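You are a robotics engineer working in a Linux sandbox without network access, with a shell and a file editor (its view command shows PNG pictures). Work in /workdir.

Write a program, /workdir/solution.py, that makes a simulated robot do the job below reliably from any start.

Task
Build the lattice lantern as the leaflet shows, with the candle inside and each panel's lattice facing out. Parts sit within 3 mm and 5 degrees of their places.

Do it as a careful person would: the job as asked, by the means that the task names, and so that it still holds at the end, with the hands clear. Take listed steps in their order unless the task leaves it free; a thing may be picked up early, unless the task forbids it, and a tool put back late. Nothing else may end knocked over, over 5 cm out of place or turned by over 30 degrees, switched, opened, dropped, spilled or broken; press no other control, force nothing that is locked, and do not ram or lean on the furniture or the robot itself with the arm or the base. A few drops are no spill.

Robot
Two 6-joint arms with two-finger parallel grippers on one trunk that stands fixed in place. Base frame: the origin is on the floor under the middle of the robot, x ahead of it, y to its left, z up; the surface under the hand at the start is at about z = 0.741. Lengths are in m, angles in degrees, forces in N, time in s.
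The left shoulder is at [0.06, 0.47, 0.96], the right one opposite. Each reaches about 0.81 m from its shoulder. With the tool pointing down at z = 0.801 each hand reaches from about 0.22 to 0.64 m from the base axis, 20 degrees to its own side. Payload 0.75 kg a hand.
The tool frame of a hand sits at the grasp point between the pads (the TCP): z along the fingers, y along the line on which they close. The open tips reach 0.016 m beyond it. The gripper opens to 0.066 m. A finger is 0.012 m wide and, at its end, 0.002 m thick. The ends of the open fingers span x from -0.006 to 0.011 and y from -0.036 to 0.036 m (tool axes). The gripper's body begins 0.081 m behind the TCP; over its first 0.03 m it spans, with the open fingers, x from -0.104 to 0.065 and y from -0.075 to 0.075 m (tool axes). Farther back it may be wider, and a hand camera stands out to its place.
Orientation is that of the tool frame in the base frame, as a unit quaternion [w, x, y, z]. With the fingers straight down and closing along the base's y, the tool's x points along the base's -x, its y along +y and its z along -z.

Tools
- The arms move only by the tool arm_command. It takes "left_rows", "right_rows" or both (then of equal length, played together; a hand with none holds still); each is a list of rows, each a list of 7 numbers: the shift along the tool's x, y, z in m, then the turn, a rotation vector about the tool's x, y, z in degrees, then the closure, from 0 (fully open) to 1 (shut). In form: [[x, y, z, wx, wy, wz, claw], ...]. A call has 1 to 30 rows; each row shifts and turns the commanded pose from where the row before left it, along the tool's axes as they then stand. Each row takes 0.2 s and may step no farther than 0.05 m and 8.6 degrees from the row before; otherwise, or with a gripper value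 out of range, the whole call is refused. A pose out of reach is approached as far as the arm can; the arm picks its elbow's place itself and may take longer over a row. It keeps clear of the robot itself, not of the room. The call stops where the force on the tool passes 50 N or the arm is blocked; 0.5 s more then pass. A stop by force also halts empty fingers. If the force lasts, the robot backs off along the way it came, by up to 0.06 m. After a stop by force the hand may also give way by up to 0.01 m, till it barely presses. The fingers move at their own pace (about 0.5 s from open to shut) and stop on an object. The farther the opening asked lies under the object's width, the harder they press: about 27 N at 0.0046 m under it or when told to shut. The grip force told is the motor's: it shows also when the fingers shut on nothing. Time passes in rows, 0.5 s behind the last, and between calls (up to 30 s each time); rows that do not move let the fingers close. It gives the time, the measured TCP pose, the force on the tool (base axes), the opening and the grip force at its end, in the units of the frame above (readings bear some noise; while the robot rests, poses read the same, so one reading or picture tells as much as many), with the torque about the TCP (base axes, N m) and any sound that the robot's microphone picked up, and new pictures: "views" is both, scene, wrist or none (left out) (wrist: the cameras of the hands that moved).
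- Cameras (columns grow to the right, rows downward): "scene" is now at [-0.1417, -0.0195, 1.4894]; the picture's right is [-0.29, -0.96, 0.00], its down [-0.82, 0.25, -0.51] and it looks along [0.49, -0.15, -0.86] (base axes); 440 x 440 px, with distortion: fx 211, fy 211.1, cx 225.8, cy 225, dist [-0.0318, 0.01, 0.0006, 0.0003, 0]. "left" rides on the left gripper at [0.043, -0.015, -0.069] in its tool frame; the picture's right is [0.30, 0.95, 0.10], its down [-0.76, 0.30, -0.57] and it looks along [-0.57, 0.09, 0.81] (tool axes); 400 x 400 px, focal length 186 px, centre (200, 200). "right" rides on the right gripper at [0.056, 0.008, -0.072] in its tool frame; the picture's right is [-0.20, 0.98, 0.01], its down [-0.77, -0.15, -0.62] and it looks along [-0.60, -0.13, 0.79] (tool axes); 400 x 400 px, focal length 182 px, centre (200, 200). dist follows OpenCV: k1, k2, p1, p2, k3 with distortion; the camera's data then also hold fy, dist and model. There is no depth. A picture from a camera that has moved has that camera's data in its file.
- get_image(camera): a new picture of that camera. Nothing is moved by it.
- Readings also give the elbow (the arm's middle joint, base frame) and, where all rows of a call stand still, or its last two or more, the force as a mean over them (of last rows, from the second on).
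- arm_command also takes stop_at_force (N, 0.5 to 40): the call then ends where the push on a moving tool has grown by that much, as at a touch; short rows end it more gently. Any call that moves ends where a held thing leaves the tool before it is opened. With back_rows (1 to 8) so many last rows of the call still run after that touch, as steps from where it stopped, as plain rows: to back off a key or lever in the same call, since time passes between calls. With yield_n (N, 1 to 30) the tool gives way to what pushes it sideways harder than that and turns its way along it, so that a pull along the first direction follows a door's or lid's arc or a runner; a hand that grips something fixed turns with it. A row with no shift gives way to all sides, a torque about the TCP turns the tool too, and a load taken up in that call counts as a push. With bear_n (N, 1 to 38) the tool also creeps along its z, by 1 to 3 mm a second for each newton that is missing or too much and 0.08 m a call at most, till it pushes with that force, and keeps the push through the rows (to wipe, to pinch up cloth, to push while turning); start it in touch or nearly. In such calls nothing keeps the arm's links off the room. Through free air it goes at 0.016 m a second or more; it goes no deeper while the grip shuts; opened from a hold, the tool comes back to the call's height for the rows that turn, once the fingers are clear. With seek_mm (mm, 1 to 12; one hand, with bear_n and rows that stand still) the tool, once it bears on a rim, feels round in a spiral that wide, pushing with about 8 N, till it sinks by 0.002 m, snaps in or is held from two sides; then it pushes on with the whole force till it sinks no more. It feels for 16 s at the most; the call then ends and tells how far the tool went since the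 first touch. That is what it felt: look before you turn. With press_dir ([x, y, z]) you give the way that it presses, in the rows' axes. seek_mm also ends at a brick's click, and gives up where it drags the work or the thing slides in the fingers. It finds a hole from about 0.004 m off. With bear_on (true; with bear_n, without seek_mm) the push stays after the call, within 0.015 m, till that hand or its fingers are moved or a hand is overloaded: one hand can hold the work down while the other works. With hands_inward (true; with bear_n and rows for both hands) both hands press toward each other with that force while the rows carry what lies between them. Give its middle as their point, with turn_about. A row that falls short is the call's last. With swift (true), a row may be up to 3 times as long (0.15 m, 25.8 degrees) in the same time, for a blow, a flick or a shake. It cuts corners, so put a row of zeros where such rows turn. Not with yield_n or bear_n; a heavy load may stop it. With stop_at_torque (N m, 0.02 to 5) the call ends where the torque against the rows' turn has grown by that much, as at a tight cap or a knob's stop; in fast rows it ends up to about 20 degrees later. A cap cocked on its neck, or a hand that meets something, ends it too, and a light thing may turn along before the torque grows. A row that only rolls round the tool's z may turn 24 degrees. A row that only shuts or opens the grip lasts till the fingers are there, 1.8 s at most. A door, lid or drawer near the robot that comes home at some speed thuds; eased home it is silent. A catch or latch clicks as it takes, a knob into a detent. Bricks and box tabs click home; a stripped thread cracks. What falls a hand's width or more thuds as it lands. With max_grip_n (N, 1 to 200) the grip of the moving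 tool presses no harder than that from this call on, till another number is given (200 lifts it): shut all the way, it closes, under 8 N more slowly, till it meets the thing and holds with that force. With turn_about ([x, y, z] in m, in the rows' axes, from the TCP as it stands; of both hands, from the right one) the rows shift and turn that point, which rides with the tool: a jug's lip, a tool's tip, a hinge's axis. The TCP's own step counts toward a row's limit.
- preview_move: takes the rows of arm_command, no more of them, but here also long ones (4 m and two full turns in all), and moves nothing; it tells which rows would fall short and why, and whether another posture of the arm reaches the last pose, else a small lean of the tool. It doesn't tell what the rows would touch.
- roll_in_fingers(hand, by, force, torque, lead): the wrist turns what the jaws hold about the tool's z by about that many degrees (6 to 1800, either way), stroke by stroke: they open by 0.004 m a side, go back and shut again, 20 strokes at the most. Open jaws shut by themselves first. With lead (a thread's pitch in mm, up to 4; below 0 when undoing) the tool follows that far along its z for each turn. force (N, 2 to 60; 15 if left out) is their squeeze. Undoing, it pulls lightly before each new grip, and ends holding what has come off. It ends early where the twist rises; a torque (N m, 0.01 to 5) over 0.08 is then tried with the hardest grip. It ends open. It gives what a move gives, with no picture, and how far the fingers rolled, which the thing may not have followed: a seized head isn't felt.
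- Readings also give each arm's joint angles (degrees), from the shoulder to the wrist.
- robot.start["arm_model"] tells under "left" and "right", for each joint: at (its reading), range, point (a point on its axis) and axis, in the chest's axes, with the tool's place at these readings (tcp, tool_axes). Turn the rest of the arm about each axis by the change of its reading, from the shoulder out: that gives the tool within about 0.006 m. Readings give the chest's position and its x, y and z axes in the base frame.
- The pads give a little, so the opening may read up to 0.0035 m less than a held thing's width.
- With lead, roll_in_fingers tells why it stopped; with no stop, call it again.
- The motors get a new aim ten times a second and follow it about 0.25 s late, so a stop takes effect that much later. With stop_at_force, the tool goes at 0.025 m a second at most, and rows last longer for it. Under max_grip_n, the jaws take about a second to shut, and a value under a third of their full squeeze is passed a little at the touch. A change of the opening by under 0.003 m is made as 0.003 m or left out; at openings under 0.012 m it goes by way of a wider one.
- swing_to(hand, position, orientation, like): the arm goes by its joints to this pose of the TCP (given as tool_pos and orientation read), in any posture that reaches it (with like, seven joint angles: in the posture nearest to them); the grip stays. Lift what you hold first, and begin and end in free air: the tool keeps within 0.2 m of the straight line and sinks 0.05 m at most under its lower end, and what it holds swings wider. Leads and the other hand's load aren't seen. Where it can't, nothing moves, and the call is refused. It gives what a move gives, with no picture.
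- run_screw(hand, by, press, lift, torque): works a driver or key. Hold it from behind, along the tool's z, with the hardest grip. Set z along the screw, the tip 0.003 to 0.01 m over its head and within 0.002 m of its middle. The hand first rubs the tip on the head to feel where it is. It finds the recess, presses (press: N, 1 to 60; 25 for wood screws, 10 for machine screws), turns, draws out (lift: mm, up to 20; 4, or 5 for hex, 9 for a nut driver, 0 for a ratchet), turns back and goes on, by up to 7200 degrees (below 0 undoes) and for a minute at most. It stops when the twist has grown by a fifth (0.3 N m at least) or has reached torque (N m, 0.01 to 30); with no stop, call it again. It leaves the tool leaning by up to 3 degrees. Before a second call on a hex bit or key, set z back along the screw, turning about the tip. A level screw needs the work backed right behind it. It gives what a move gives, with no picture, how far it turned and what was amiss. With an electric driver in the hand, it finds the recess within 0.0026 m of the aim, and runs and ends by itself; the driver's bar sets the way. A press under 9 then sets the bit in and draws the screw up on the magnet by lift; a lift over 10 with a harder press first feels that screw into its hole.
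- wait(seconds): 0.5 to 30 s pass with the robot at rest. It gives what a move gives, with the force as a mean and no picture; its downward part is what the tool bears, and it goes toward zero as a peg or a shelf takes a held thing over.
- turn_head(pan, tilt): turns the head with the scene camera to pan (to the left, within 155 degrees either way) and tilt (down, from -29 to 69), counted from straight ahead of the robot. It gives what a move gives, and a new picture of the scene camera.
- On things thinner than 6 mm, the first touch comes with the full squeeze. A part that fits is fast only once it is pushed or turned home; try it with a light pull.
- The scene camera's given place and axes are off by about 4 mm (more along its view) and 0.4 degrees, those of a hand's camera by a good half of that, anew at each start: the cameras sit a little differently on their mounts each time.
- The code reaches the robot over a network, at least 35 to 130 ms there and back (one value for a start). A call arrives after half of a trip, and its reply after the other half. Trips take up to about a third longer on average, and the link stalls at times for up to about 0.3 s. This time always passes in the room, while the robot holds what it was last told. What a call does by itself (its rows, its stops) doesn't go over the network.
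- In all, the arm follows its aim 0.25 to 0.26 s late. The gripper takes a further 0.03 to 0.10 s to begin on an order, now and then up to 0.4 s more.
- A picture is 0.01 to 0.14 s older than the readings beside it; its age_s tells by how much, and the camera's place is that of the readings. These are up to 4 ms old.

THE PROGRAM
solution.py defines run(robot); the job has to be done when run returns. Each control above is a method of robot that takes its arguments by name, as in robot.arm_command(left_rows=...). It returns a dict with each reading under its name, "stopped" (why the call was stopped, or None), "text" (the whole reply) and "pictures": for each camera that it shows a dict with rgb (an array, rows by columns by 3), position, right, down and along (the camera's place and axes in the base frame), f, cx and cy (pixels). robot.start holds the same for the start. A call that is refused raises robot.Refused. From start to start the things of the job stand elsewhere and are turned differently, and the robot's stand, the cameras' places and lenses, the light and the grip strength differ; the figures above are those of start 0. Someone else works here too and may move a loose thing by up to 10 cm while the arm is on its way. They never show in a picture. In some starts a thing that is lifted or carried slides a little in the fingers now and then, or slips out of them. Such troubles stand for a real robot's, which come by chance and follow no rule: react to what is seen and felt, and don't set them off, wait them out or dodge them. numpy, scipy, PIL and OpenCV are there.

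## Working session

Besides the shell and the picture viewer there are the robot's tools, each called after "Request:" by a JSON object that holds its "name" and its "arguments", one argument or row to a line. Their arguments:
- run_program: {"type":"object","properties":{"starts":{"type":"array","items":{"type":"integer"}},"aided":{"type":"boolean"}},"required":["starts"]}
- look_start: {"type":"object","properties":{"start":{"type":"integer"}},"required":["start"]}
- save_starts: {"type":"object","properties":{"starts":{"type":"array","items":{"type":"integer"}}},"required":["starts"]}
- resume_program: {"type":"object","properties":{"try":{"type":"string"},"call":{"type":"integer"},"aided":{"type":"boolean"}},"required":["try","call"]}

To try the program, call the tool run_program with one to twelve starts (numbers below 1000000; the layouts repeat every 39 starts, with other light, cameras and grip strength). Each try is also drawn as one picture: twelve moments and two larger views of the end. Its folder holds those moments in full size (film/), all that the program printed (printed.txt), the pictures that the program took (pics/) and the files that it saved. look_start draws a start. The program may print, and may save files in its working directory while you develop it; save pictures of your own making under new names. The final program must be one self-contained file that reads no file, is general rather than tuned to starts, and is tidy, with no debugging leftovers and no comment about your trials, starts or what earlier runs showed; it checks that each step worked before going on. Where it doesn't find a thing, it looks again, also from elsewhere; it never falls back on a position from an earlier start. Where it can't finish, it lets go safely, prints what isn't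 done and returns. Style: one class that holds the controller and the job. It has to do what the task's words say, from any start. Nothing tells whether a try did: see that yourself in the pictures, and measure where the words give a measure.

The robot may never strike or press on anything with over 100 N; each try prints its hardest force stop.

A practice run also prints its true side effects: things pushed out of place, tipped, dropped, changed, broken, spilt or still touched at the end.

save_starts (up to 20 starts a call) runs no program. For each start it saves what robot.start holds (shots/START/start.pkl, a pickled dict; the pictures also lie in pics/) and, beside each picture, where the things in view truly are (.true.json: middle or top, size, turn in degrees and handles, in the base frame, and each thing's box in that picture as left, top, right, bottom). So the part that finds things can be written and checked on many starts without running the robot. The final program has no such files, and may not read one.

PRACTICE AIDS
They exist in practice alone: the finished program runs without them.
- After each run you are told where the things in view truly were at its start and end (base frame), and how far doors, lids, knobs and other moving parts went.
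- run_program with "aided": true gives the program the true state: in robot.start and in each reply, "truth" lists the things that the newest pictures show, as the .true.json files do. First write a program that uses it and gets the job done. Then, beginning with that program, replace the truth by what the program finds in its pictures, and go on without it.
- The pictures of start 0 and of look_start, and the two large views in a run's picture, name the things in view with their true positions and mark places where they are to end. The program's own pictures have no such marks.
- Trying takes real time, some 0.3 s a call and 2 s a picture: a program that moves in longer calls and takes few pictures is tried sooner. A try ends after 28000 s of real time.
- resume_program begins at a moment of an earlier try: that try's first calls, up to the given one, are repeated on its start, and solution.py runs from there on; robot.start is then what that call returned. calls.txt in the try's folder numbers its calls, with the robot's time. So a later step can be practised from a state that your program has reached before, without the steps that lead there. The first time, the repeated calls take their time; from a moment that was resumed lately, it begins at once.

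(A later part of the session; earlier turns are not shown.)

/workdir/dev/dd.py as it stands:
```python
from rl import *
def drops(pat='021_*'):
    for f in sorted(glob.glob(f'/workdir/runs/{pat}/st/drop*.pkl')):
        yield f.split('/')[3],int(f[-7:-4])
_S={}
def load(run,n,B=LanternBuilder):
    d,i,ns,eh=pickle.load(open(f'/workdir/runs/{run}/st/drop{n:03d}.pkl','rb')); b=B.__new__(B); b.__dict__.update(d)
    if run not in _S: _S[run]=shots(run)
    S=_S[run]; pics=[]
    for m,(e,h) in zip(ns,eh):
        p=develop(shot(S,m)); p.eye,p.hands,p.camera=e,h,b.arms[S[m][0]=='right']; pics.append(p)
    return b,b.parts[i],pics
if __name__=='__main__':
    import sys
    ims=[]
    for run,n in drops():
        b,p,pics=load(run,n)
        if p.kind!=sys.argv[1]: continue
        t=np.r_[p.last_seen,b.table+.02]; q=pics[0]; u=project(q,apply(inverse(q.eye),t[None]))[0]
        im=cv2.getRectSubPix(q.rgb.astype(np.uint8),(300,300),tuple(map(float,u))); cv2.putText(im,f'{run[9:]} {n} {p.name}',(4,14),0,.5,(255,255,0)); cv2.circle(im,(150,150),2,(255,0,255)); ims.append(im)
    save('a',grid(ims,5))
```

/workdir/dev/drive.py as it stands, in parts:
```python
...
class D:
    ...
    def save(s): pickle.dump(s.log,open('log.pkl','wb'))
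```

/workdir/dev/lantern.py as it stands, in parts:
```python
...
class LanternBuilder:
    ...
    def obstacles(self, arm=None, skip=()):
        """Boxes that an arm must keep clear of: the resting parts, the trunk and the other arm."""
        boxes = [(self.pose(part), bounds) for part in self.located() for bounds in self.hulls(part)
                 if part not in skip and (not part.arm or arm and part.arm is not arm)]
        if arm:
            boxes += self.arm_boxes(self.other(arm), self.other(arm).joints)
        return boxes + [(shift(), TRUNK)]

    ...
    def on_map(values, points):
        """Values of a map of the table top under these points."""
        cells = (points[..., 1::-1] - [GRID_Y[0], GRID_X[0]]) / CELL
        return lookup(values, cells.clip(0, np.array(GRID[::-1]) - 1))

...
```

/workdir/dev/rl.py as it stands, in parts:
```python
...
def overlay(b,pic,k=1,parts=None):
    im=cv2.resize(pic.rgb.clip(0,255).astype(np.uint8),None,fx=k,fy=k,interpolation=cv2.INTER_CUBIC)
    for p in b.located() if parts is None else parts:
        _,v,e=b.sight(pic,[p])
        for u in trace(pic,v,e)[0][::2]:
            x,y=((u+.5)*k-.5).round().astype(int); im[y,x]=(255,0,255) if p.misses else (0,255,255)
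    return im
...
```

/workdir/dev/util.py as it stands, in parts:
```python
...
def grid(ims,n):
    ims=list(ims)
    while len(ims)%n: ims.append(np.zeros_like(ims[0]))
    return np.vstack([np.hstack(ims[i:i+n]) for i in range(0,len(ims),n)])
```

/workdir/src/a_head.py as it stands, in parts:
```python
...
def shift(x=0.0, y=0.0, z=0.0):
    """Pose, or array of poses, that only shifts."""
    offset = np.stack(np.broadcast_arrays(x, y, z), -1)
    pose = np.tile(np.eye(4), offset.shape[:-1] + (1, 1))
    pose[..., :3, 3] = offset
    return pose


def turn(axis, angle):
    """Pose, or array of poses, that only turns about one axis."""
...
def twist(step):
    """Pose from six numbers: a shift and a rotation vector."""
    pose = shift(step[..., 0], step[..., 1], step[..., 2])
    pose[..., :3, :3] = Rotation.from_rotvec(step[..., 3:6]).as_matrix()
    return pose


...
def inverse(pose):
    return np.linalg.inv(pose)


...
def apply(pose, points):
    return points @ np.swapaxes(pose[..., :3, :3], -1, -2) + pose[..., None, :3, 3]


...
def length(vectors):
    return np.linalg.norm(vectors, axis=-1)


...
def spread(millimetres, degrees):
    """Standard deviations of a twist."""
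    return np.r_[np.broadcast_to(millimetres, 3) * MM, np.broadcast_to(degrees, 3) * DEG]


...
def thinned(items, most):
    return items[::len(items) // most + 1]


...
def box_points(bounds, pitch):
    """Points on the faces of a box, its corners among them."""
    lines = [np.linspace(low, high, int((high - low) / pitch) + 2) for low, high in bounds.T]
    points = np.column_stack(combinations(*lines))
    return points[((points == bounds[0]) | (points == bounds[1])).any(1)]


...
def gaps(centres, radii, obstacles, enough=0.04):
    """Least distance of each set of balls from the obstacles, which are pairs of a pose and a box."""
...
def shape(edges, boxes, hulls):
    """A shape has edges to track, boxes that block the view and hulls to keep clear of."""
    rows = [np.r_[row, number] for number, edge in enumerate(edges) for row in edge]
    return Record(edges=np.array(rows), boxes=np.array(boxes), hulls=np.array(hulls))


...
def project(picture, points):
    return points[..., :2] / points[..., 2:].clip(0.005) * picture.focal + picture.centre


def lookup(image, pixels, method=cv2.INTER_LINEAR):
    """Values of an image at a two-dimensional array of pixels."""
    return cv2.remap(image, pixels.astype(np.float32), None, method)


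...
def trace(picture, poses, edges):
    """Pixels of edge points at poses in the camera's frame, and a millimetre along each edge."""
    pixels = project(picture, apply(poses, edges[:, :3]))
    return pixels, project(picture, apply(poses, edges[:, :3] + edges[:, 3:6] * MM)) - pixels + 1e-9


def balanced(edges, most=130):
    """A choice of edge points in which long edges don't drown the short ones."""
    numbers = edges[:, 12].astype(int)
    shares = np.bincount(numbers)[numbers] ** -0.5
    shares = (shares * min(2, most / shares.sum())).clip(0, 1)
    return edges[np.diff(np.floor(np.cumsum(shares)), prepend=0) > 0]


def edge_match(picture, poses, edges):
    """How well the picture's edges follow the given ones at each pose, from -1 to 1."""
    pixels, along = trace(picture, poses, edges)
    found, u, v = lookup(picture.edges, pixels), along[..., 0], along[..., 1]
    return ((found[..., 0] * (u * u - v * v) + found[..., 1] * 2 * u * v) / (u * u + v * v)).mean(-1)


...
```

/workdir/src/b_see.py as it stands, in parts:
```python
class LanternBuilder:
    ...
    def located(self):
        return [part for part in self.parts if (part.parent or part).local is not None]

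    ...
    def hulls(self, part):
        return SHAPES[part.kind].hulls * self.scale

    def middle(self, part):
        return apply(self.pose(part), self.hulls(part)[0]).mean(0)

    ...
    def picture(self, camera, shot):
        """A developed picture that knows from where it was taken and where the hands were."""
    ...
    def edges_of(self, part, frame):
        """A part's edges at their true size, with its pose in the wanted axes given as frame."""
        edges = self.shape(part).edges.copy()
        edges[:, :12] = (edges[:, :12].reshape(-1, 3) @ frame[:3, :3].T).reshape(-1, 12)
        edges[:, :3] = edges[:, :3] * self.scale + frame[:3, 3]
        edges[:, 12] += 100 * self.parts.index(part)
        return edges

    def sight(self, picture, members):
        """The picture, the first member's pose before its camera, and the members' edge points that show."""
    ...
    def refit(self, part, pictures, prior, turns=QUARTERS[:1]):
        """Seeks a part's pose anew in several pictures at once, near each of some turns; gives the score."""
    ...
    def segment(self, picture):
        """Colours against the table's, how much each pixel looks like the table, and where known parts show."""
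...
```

View /workdir/v/a.png

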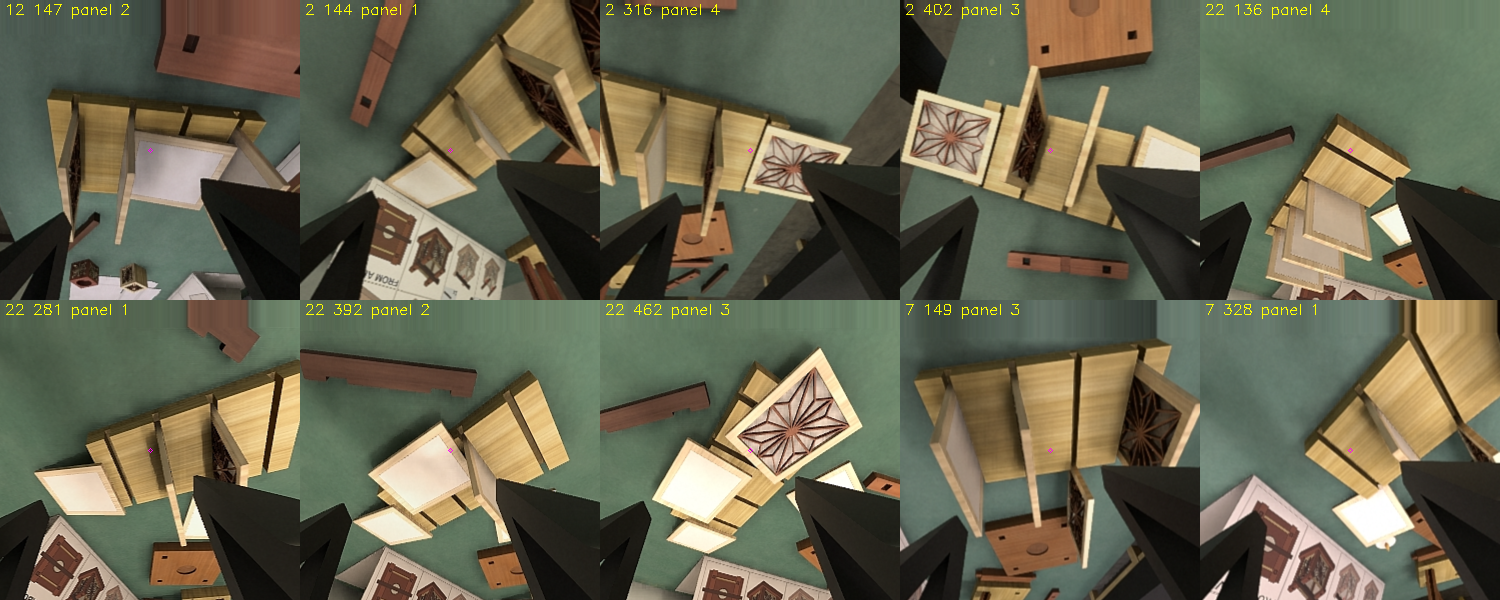

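View /workdir/v/b.png

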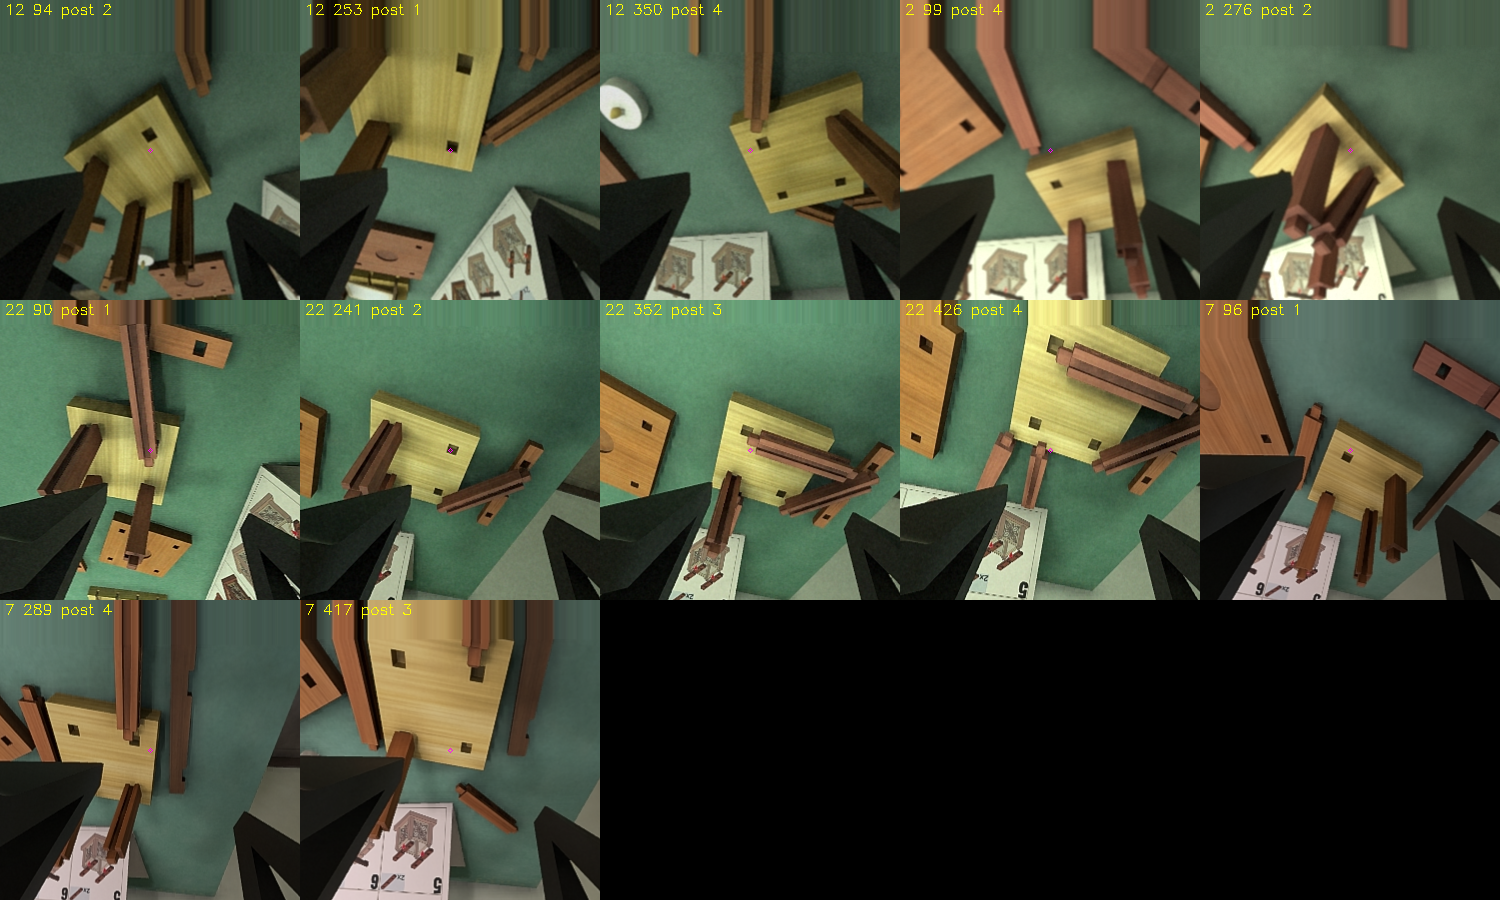

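```bash
cd /workdir/dev; cat > q2.py <<'E'
from dd import *
import sys
def edge_planes(picture):
    """For each pixel, the normal of the plane through the camera and the edge there, as long as the edge is strong."""
    rays = np.dstack([*np.indices(picture.rgb.shape[:2])[::-1] - picture.centre[:, None, None], np.full(picture.rgb.shape[:2], picture.focal)])
    along = np.sqrt(picture.edges[..., 0] + 1j * picture.edges[..., 1])
    normals = np.cross(rays, np.dstack([along.real, along.imag, 0 * along.real])) @ picture.eye[:3, :3].T
    return (normals * (abs(along) / (length(normals) + 1e-9))[..., None]).astype(np.float32)
def stray(self,pictures,centre,thr=.3):
    planes=[edge_planes(p) for p in pictures]
    span=np.arange(-0.22,0.22,2*MM); P=[];D=[];Q=[]
    for h in np.arange(0.003,0.13,1.5*MM):
        layer=np.dstack([*np.meshgrid(span+centre[0],span+centre[1]),np.full((len(span),)*2,self.table+h)])
        n=np.stack([lookup(pl,project(p,apply(inverse(p.eye),layer)),cv2.INTER_NEAREST) for p,pl in zip(pictures,planes)],-2)
        k=(n**2).sum((-1,-2))>thr*len(pictures)
        n=n[k]; w,v=np.linalg.eigh(np.swapaxes(n,1,2)@n); d=v[:,:,0]
        for _ in range(2):
            s=(n**2).sum(-1); g=np.exp(-((n@d[:,:,None])[...,0]**2/(s+1e-9))/.25**2)
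            w,v=np.linalg.eigh(np.swapaxes(n*g[...,None],1,2)@n); d=v[:,:,0]
        g=np.exp(-((n@d[:,:,None])[...,0]**2/(s+1e-9))/.1**2)
        q=(s*g).sum(1)/len(pictures)
        P.append(layer[k][q>thr]);D.append(d[q>thr]);Q.append(q[q>thr])
    P,D,Q=np.vstack(P),np.vstack(D),np.hstack(Q)
    k=(gaps(P[:,None],np.zeros(1),self.obstacles())>2.5*MM)
    return P[k],D[k],Q[k]
if __name__=='__main__':
    ims=[]
    for run,n in drops():
        b,p,pics=load(run,n)
        if p.kind!=sys.argv[1]: continue
        t=time.time(); P,D,Q=stray(b,pics,p.last_seen); print(run,n,len(P),(Q>.4).sum(),'%.1f'%(time.time()-t))
        im=np.zeros((300,300,3),np.uint8)
        for i in np.argsort(Q):
            u=((P[i,:2]-p.last_seen)*-680+150).astype(int); im[u[0],u[1]]=np.array(cv2.applyColorMap(np.uint8([[(P[i,2]-b.table)/.13*255]]),cv2.COLORMAP_RAINBOW)[0,0,::-1])*min(1,(Q[i]-.25)*5)
        cv2.putText(im,f'{run[9:]} {n} {p.name}',(4,14),0,.5,(255,255,0)); ims.append(im)
    save('a',grid(ims,5))
E
python q2.py post > /tmp/o1; cp ../v/a.png ../v/b.png; python q2.py panel; cat /tmp/o1
```

```text
021_start12 147 75691 12317 2.0
021_start2 144 70383 17803 2.7
021_start2 316 75199 9613 2.0
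021_start2 402 36339 5223 2.0
021_start22 136 8965 964 1.2
021_start22 281 98783 22378 1.7
021_start22 392 28335 4776 1.2
021_start22 462 21950 4240 1.3
021_start7 149 27313 3204 1.3
021_start7 328 47161 6662 1.4
021_start12 94 19279 2415 1.6
021_start12 253 17930 1872 1.5
021_start12 350 57157 7429 1.6
021_start2 99 36116 6056 1.9
021_start2 276 110293 11231 2.3
021_start22 90 41999 4518 1.8
021_start22 241 21865 2920 1.5
021_start22 352 37339 8341 1.9
021_start22 426 46374 10575 2.0
021_start7 96 20352 2802 1.6
021_start7 289 35219 6820 1.7
021_start7 417 35945 6816 1.6
```

View /workdir/v/a.png

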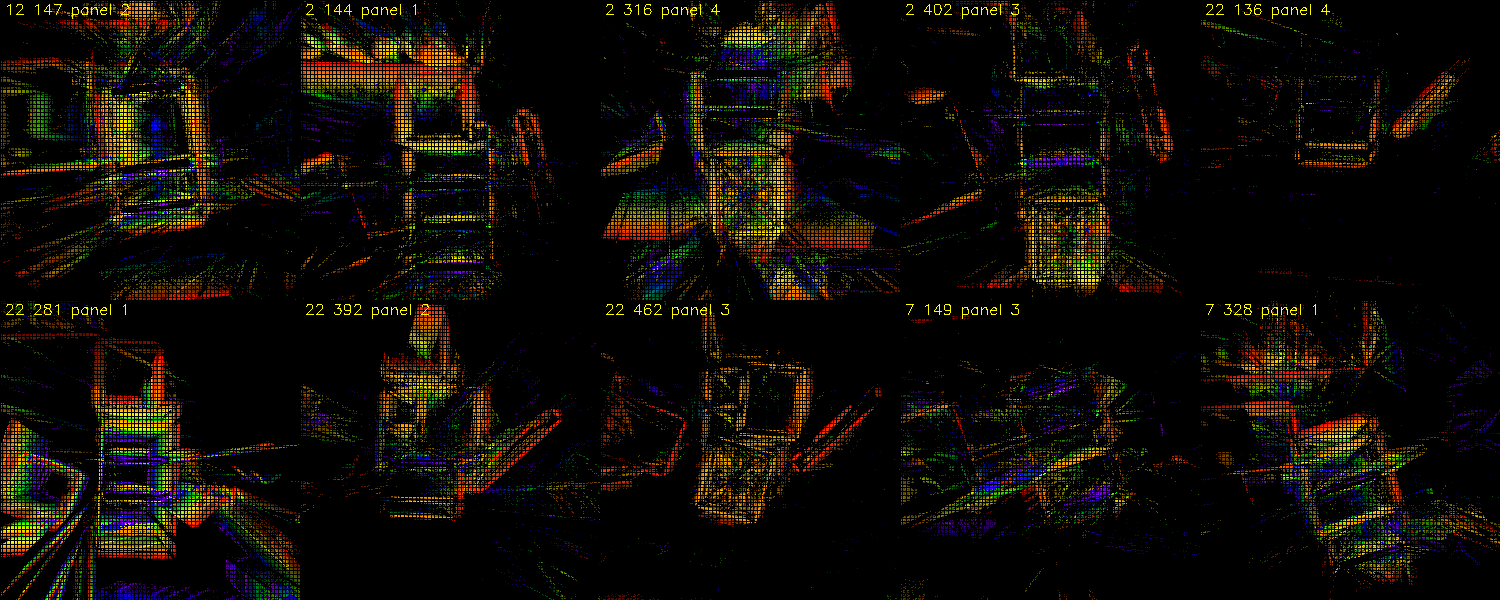

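View /workdir/v/b.png

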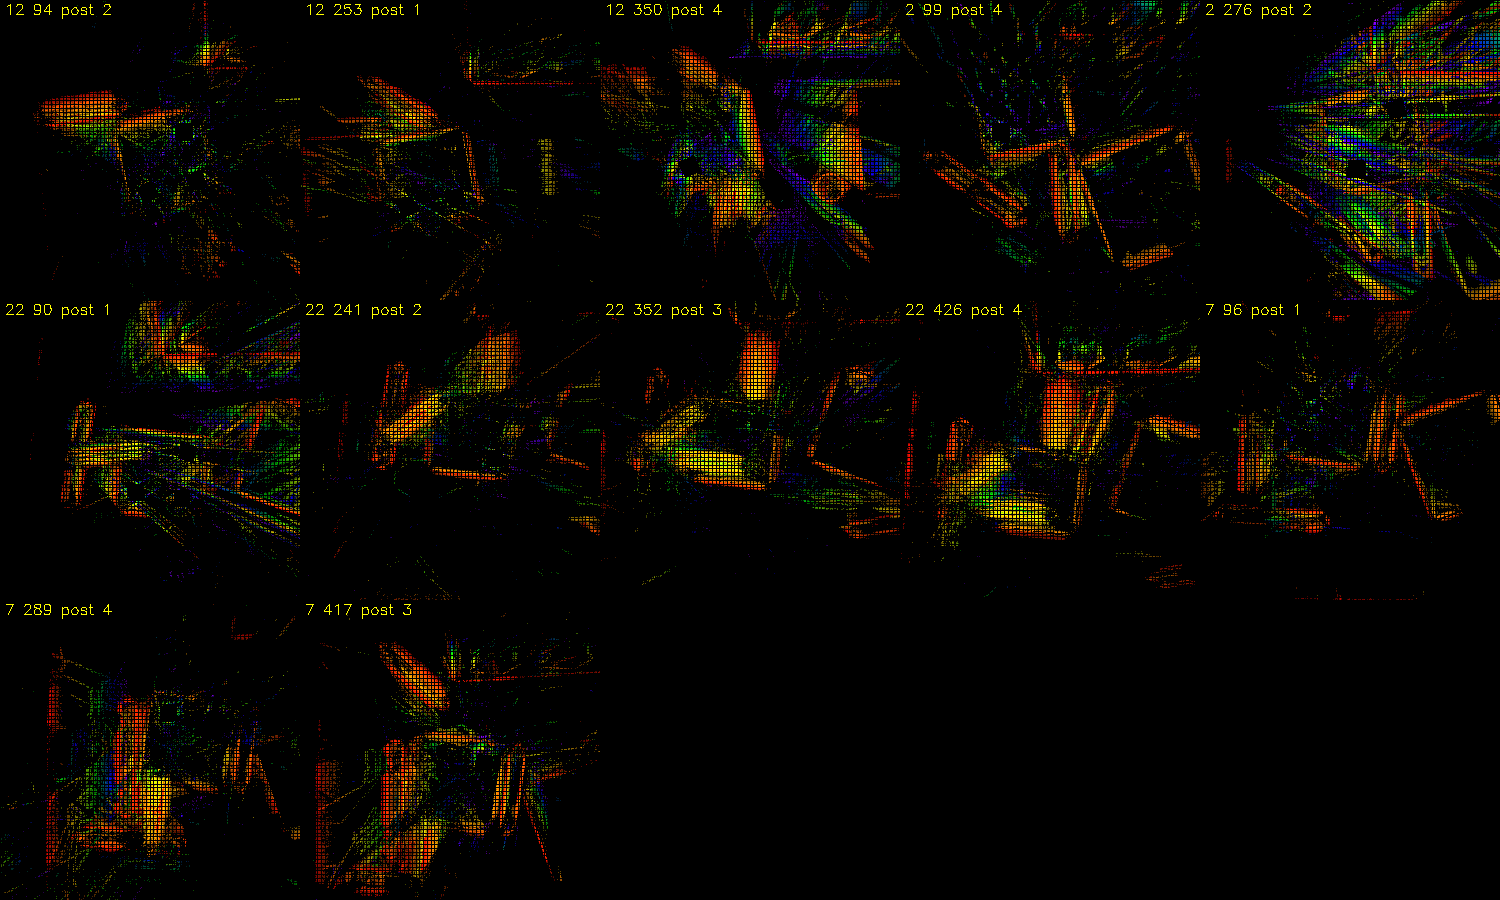

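```bash
cd /workdir/dev; cat > q3.py <<'E'
from dd import *
import sys
def search(self,pictures,part,V=False):
    heights=np.zeros(GRID,np.float32)
    for pose,bounds in self.obstacles()[:-1]:
        pts=apply(pose,box_points(bounds,CELL/2))
        c=((pts[:,:2]-[GRID_X[0],GRID_Y[0]])/CELL).round().astype(int).clip(0,np.array(GRID)-1)
        np.maximum.at(heights,tuple(c.T),pts[:,Z]-self.table)
    part.sightings=0
    edges=balanced(self.edges_of(part,shift()),60)
    core=thinned(edges[:,:3]-3*MM*(edges[:,6:9]+edges[:,9:12]),24)
    hull=np.vstack([box_points(b,.012) for b in self.hulls(part)])
    views=[]
    for picture in pictures:
        colour,bare,known=self.segment(picture)
        like=np.exp(-.5*length((colour[...,:2]-np.float32(COLOURS[part.kind]))/np.float32([.3,.8]))**2)*(1-bare)
        free=np.ones(bare.shape,np.uint8)
        for other in self.located():
            _,view,e=self.sight(picture,[other]); u=trace(picture,view,e)[0].round().astype(int); free[u[:,1],u[:,0]]=0
        free=cv2.erode(free,np.ones((5,5)))
        views.append((picture,inverse(picture.eye),like*(1-.3*known),picture.edges*free[...,None]))
    def score(poses,blur):
        E=C=0
        for picture,view,like,ed in views:
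            soft=Record(focal=picture.focal,centre=picture.centre,edges=cv2.GaussianBlur(ed,(0,0),blur))
            ch=np.array_split(view@poses,len(poses)//2000+1)
            E=E+np.hstack([(edge_match(soft,c,edges)+.02)*lookup(like,project(picture,apply(c,core))).mean(1) for c in ch])
        return E/len(views)
    def gap(poses):
        out=[]
        for c in np.array_split(poses,len(poses)//2000+1):
            pts=apply(c,hull); out.append((pts[...,Z]-self.table-self.on_map(heights,pts)).min(1))
        return np.hstack(out)
    R=self.random; N=100000
    rests=np.array(self.rests(part))
    tilt=R.normal(0,1,N)*R.choice([0,0,20,20,60],N)*DEG
    poses=shift(*R.normal(part.last_seen,.08,(N,2)).T)@turn(Z,R.uniform(0,7,N))@turn(Y,tilt)@QUARTERS[R.integers(0,1+(part.kind=='panel'),N)]@rests[R.integers(0,len(rests),N)]
    poses=shift(z=-gap(poses))@poses
    mid=shift(*self.hulls(part)[0].mean(0))
    for n,blur in ((3000,3),(1000,2),(400,1.2),(200,.6)):
        s=score(poses,blur); k=np.argsort(-s)[:n]; poses,s=poses[k],s[k]
        for _ in range(5):
            m=12000//n//2
            new=np.tile(poses,(m,1,1))@mid@twist(R.normal(0,blur*spread(1.2,1.2),(m*n,6)))@inverse(mid)
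            g=gap(new); new=shift(z=g.clip(-.02,.002)-g)@new
            t=np.r_[s,score(new,blur)].reshape(-1,n); j=t.argmax(0)
            poses,s=np.vstack([poses,new])[j*n+np.arange(n)],t.max(0)
    best=poses[s.argmax()]
    far=length((poses@mid)[:,:3,3]-(best@mid)[:3,3])>.015
    part.local=shift(z=-self.table)@best
    r=self.refit(part,pictures,np.diag(spread(1.5,1.5)**2),QUARTERS if part.kind=='post' else QUARTERS[:1])
    return s.max(),s[far].max() if far.any() else 0,r
if __name__=='__main__':
    ims=[]; found={}
    for run,n in drops():
        b,p,pics=load(run,n)
        if p.kind not in sys.argv[1]: continue
        for q in b.parts:
            if (run,q.name) in found and q is not p: q.local=found[run,q.name]
        t=time.time(); r=search(b,pics,p); found[run,p.name]=p.local; print(run,n,p.name,'%.3f %.3f %.2f'%r,b.middle(p)*1000,'%.1f'%(time.time()-t),flush=True)
        q=max(pics,key=lambda q:len(b.sight(q,[p])[2])); u=project(q,apply(inverse(q.eye),b.middle(p)[None]))[0]
        im=cv2.getRectSubPix(overlay(b,q,1.5,[p]),(260,260),tuple(map(float,u*1.5))); cv2.putText(im,f'{run[9:]} {n} {p.name}',(4,14),0,.5,(255,255,0)); ims.append(im)
    save(sys.argv[2],grid(ims,5))
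E
python q3.py post b > /tmp/o1 & python q3.py panel a; wait; cat /tmp/o1
```

```text
021_start12 147 panel 2 0.133 0.129 0.28 [610.3 -83.4 771.9] 6.8
021_start2 144 panel 1 0.273 0.000 0.54 [ 617.  -160.3  764.3] 6.6
021_start2 316 panel 4 0.194 0.000 0.56 [ 324.2 -189.   780. ] 5.9
021_start2 402 panel 3 0.129 0.094 0.43 [ 441.  -175.9  809.4] 5.8
021_start22 136 panel 4 0.086 0.075 0.49 [493.9  46.1 749.6] 6.2
021_start22 281 panel 1 0.191 0.133 0.52 [660.6 -94.2 764.1] 6.4
021_start22 392 panel 2 0.154 0.000 0.53 [ 544.4 -144.1  776.1] 5.9
021_start22 462 panel 3 0.173 0.000 0.51 [428.6 -92.4 776.2] 6.1
021_start7 149 panel 3 0.198 0.140 0.52 [377.4 -45.8 794.6] 6.3
021_start7 328 panel 1 0.150 0.147 0.28 [595.9 -20.1 768.8] 6.3
021_start12 94 post 2 0.176 0.114 0.49 [554.3 465.  746.8] 6.7
021_start12 253 post 1 0.115 0.093 0.33 [590.2 384.7 742.6] 6.7
021_start12 350 post 4 0.120 0.080 0.42 [364.8 311.1 759.8] 6.0
021_start2 99 post 4 0.143 0.000 0.47 [447.7 157.4 752.9] 5.8
021_start2 276 post 2 0.124 0.086 0.37 [571.6 265.4 839.3] 6.7
021_start22 90 post 1 0.088 0.077 0.46 [570.5 452.1 779.2] 6.4
021_start22 241 post 2 0.128 0.115 0.13 [648.6 354.4 771. ] 6.1
021_start22 352 post 3 0.129 0.089 0.42 [513.3 413.7 782.8] 6.1
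021_start22 426 post 4 0.167 0.091 0.42 [642.8 293.  769.4] 6.2
021_start7 96 post 1 0.141 0.080 0.46 [438.7 200.1 741.6] 6.0
021_start7 289 post 4 0.154 0.153 0.28 [410.4 372.5 743.3] 6.4
021_start7 417 post 3 0.171 0.000 0.46 [605.7 345.2 741.5] 6.5
```

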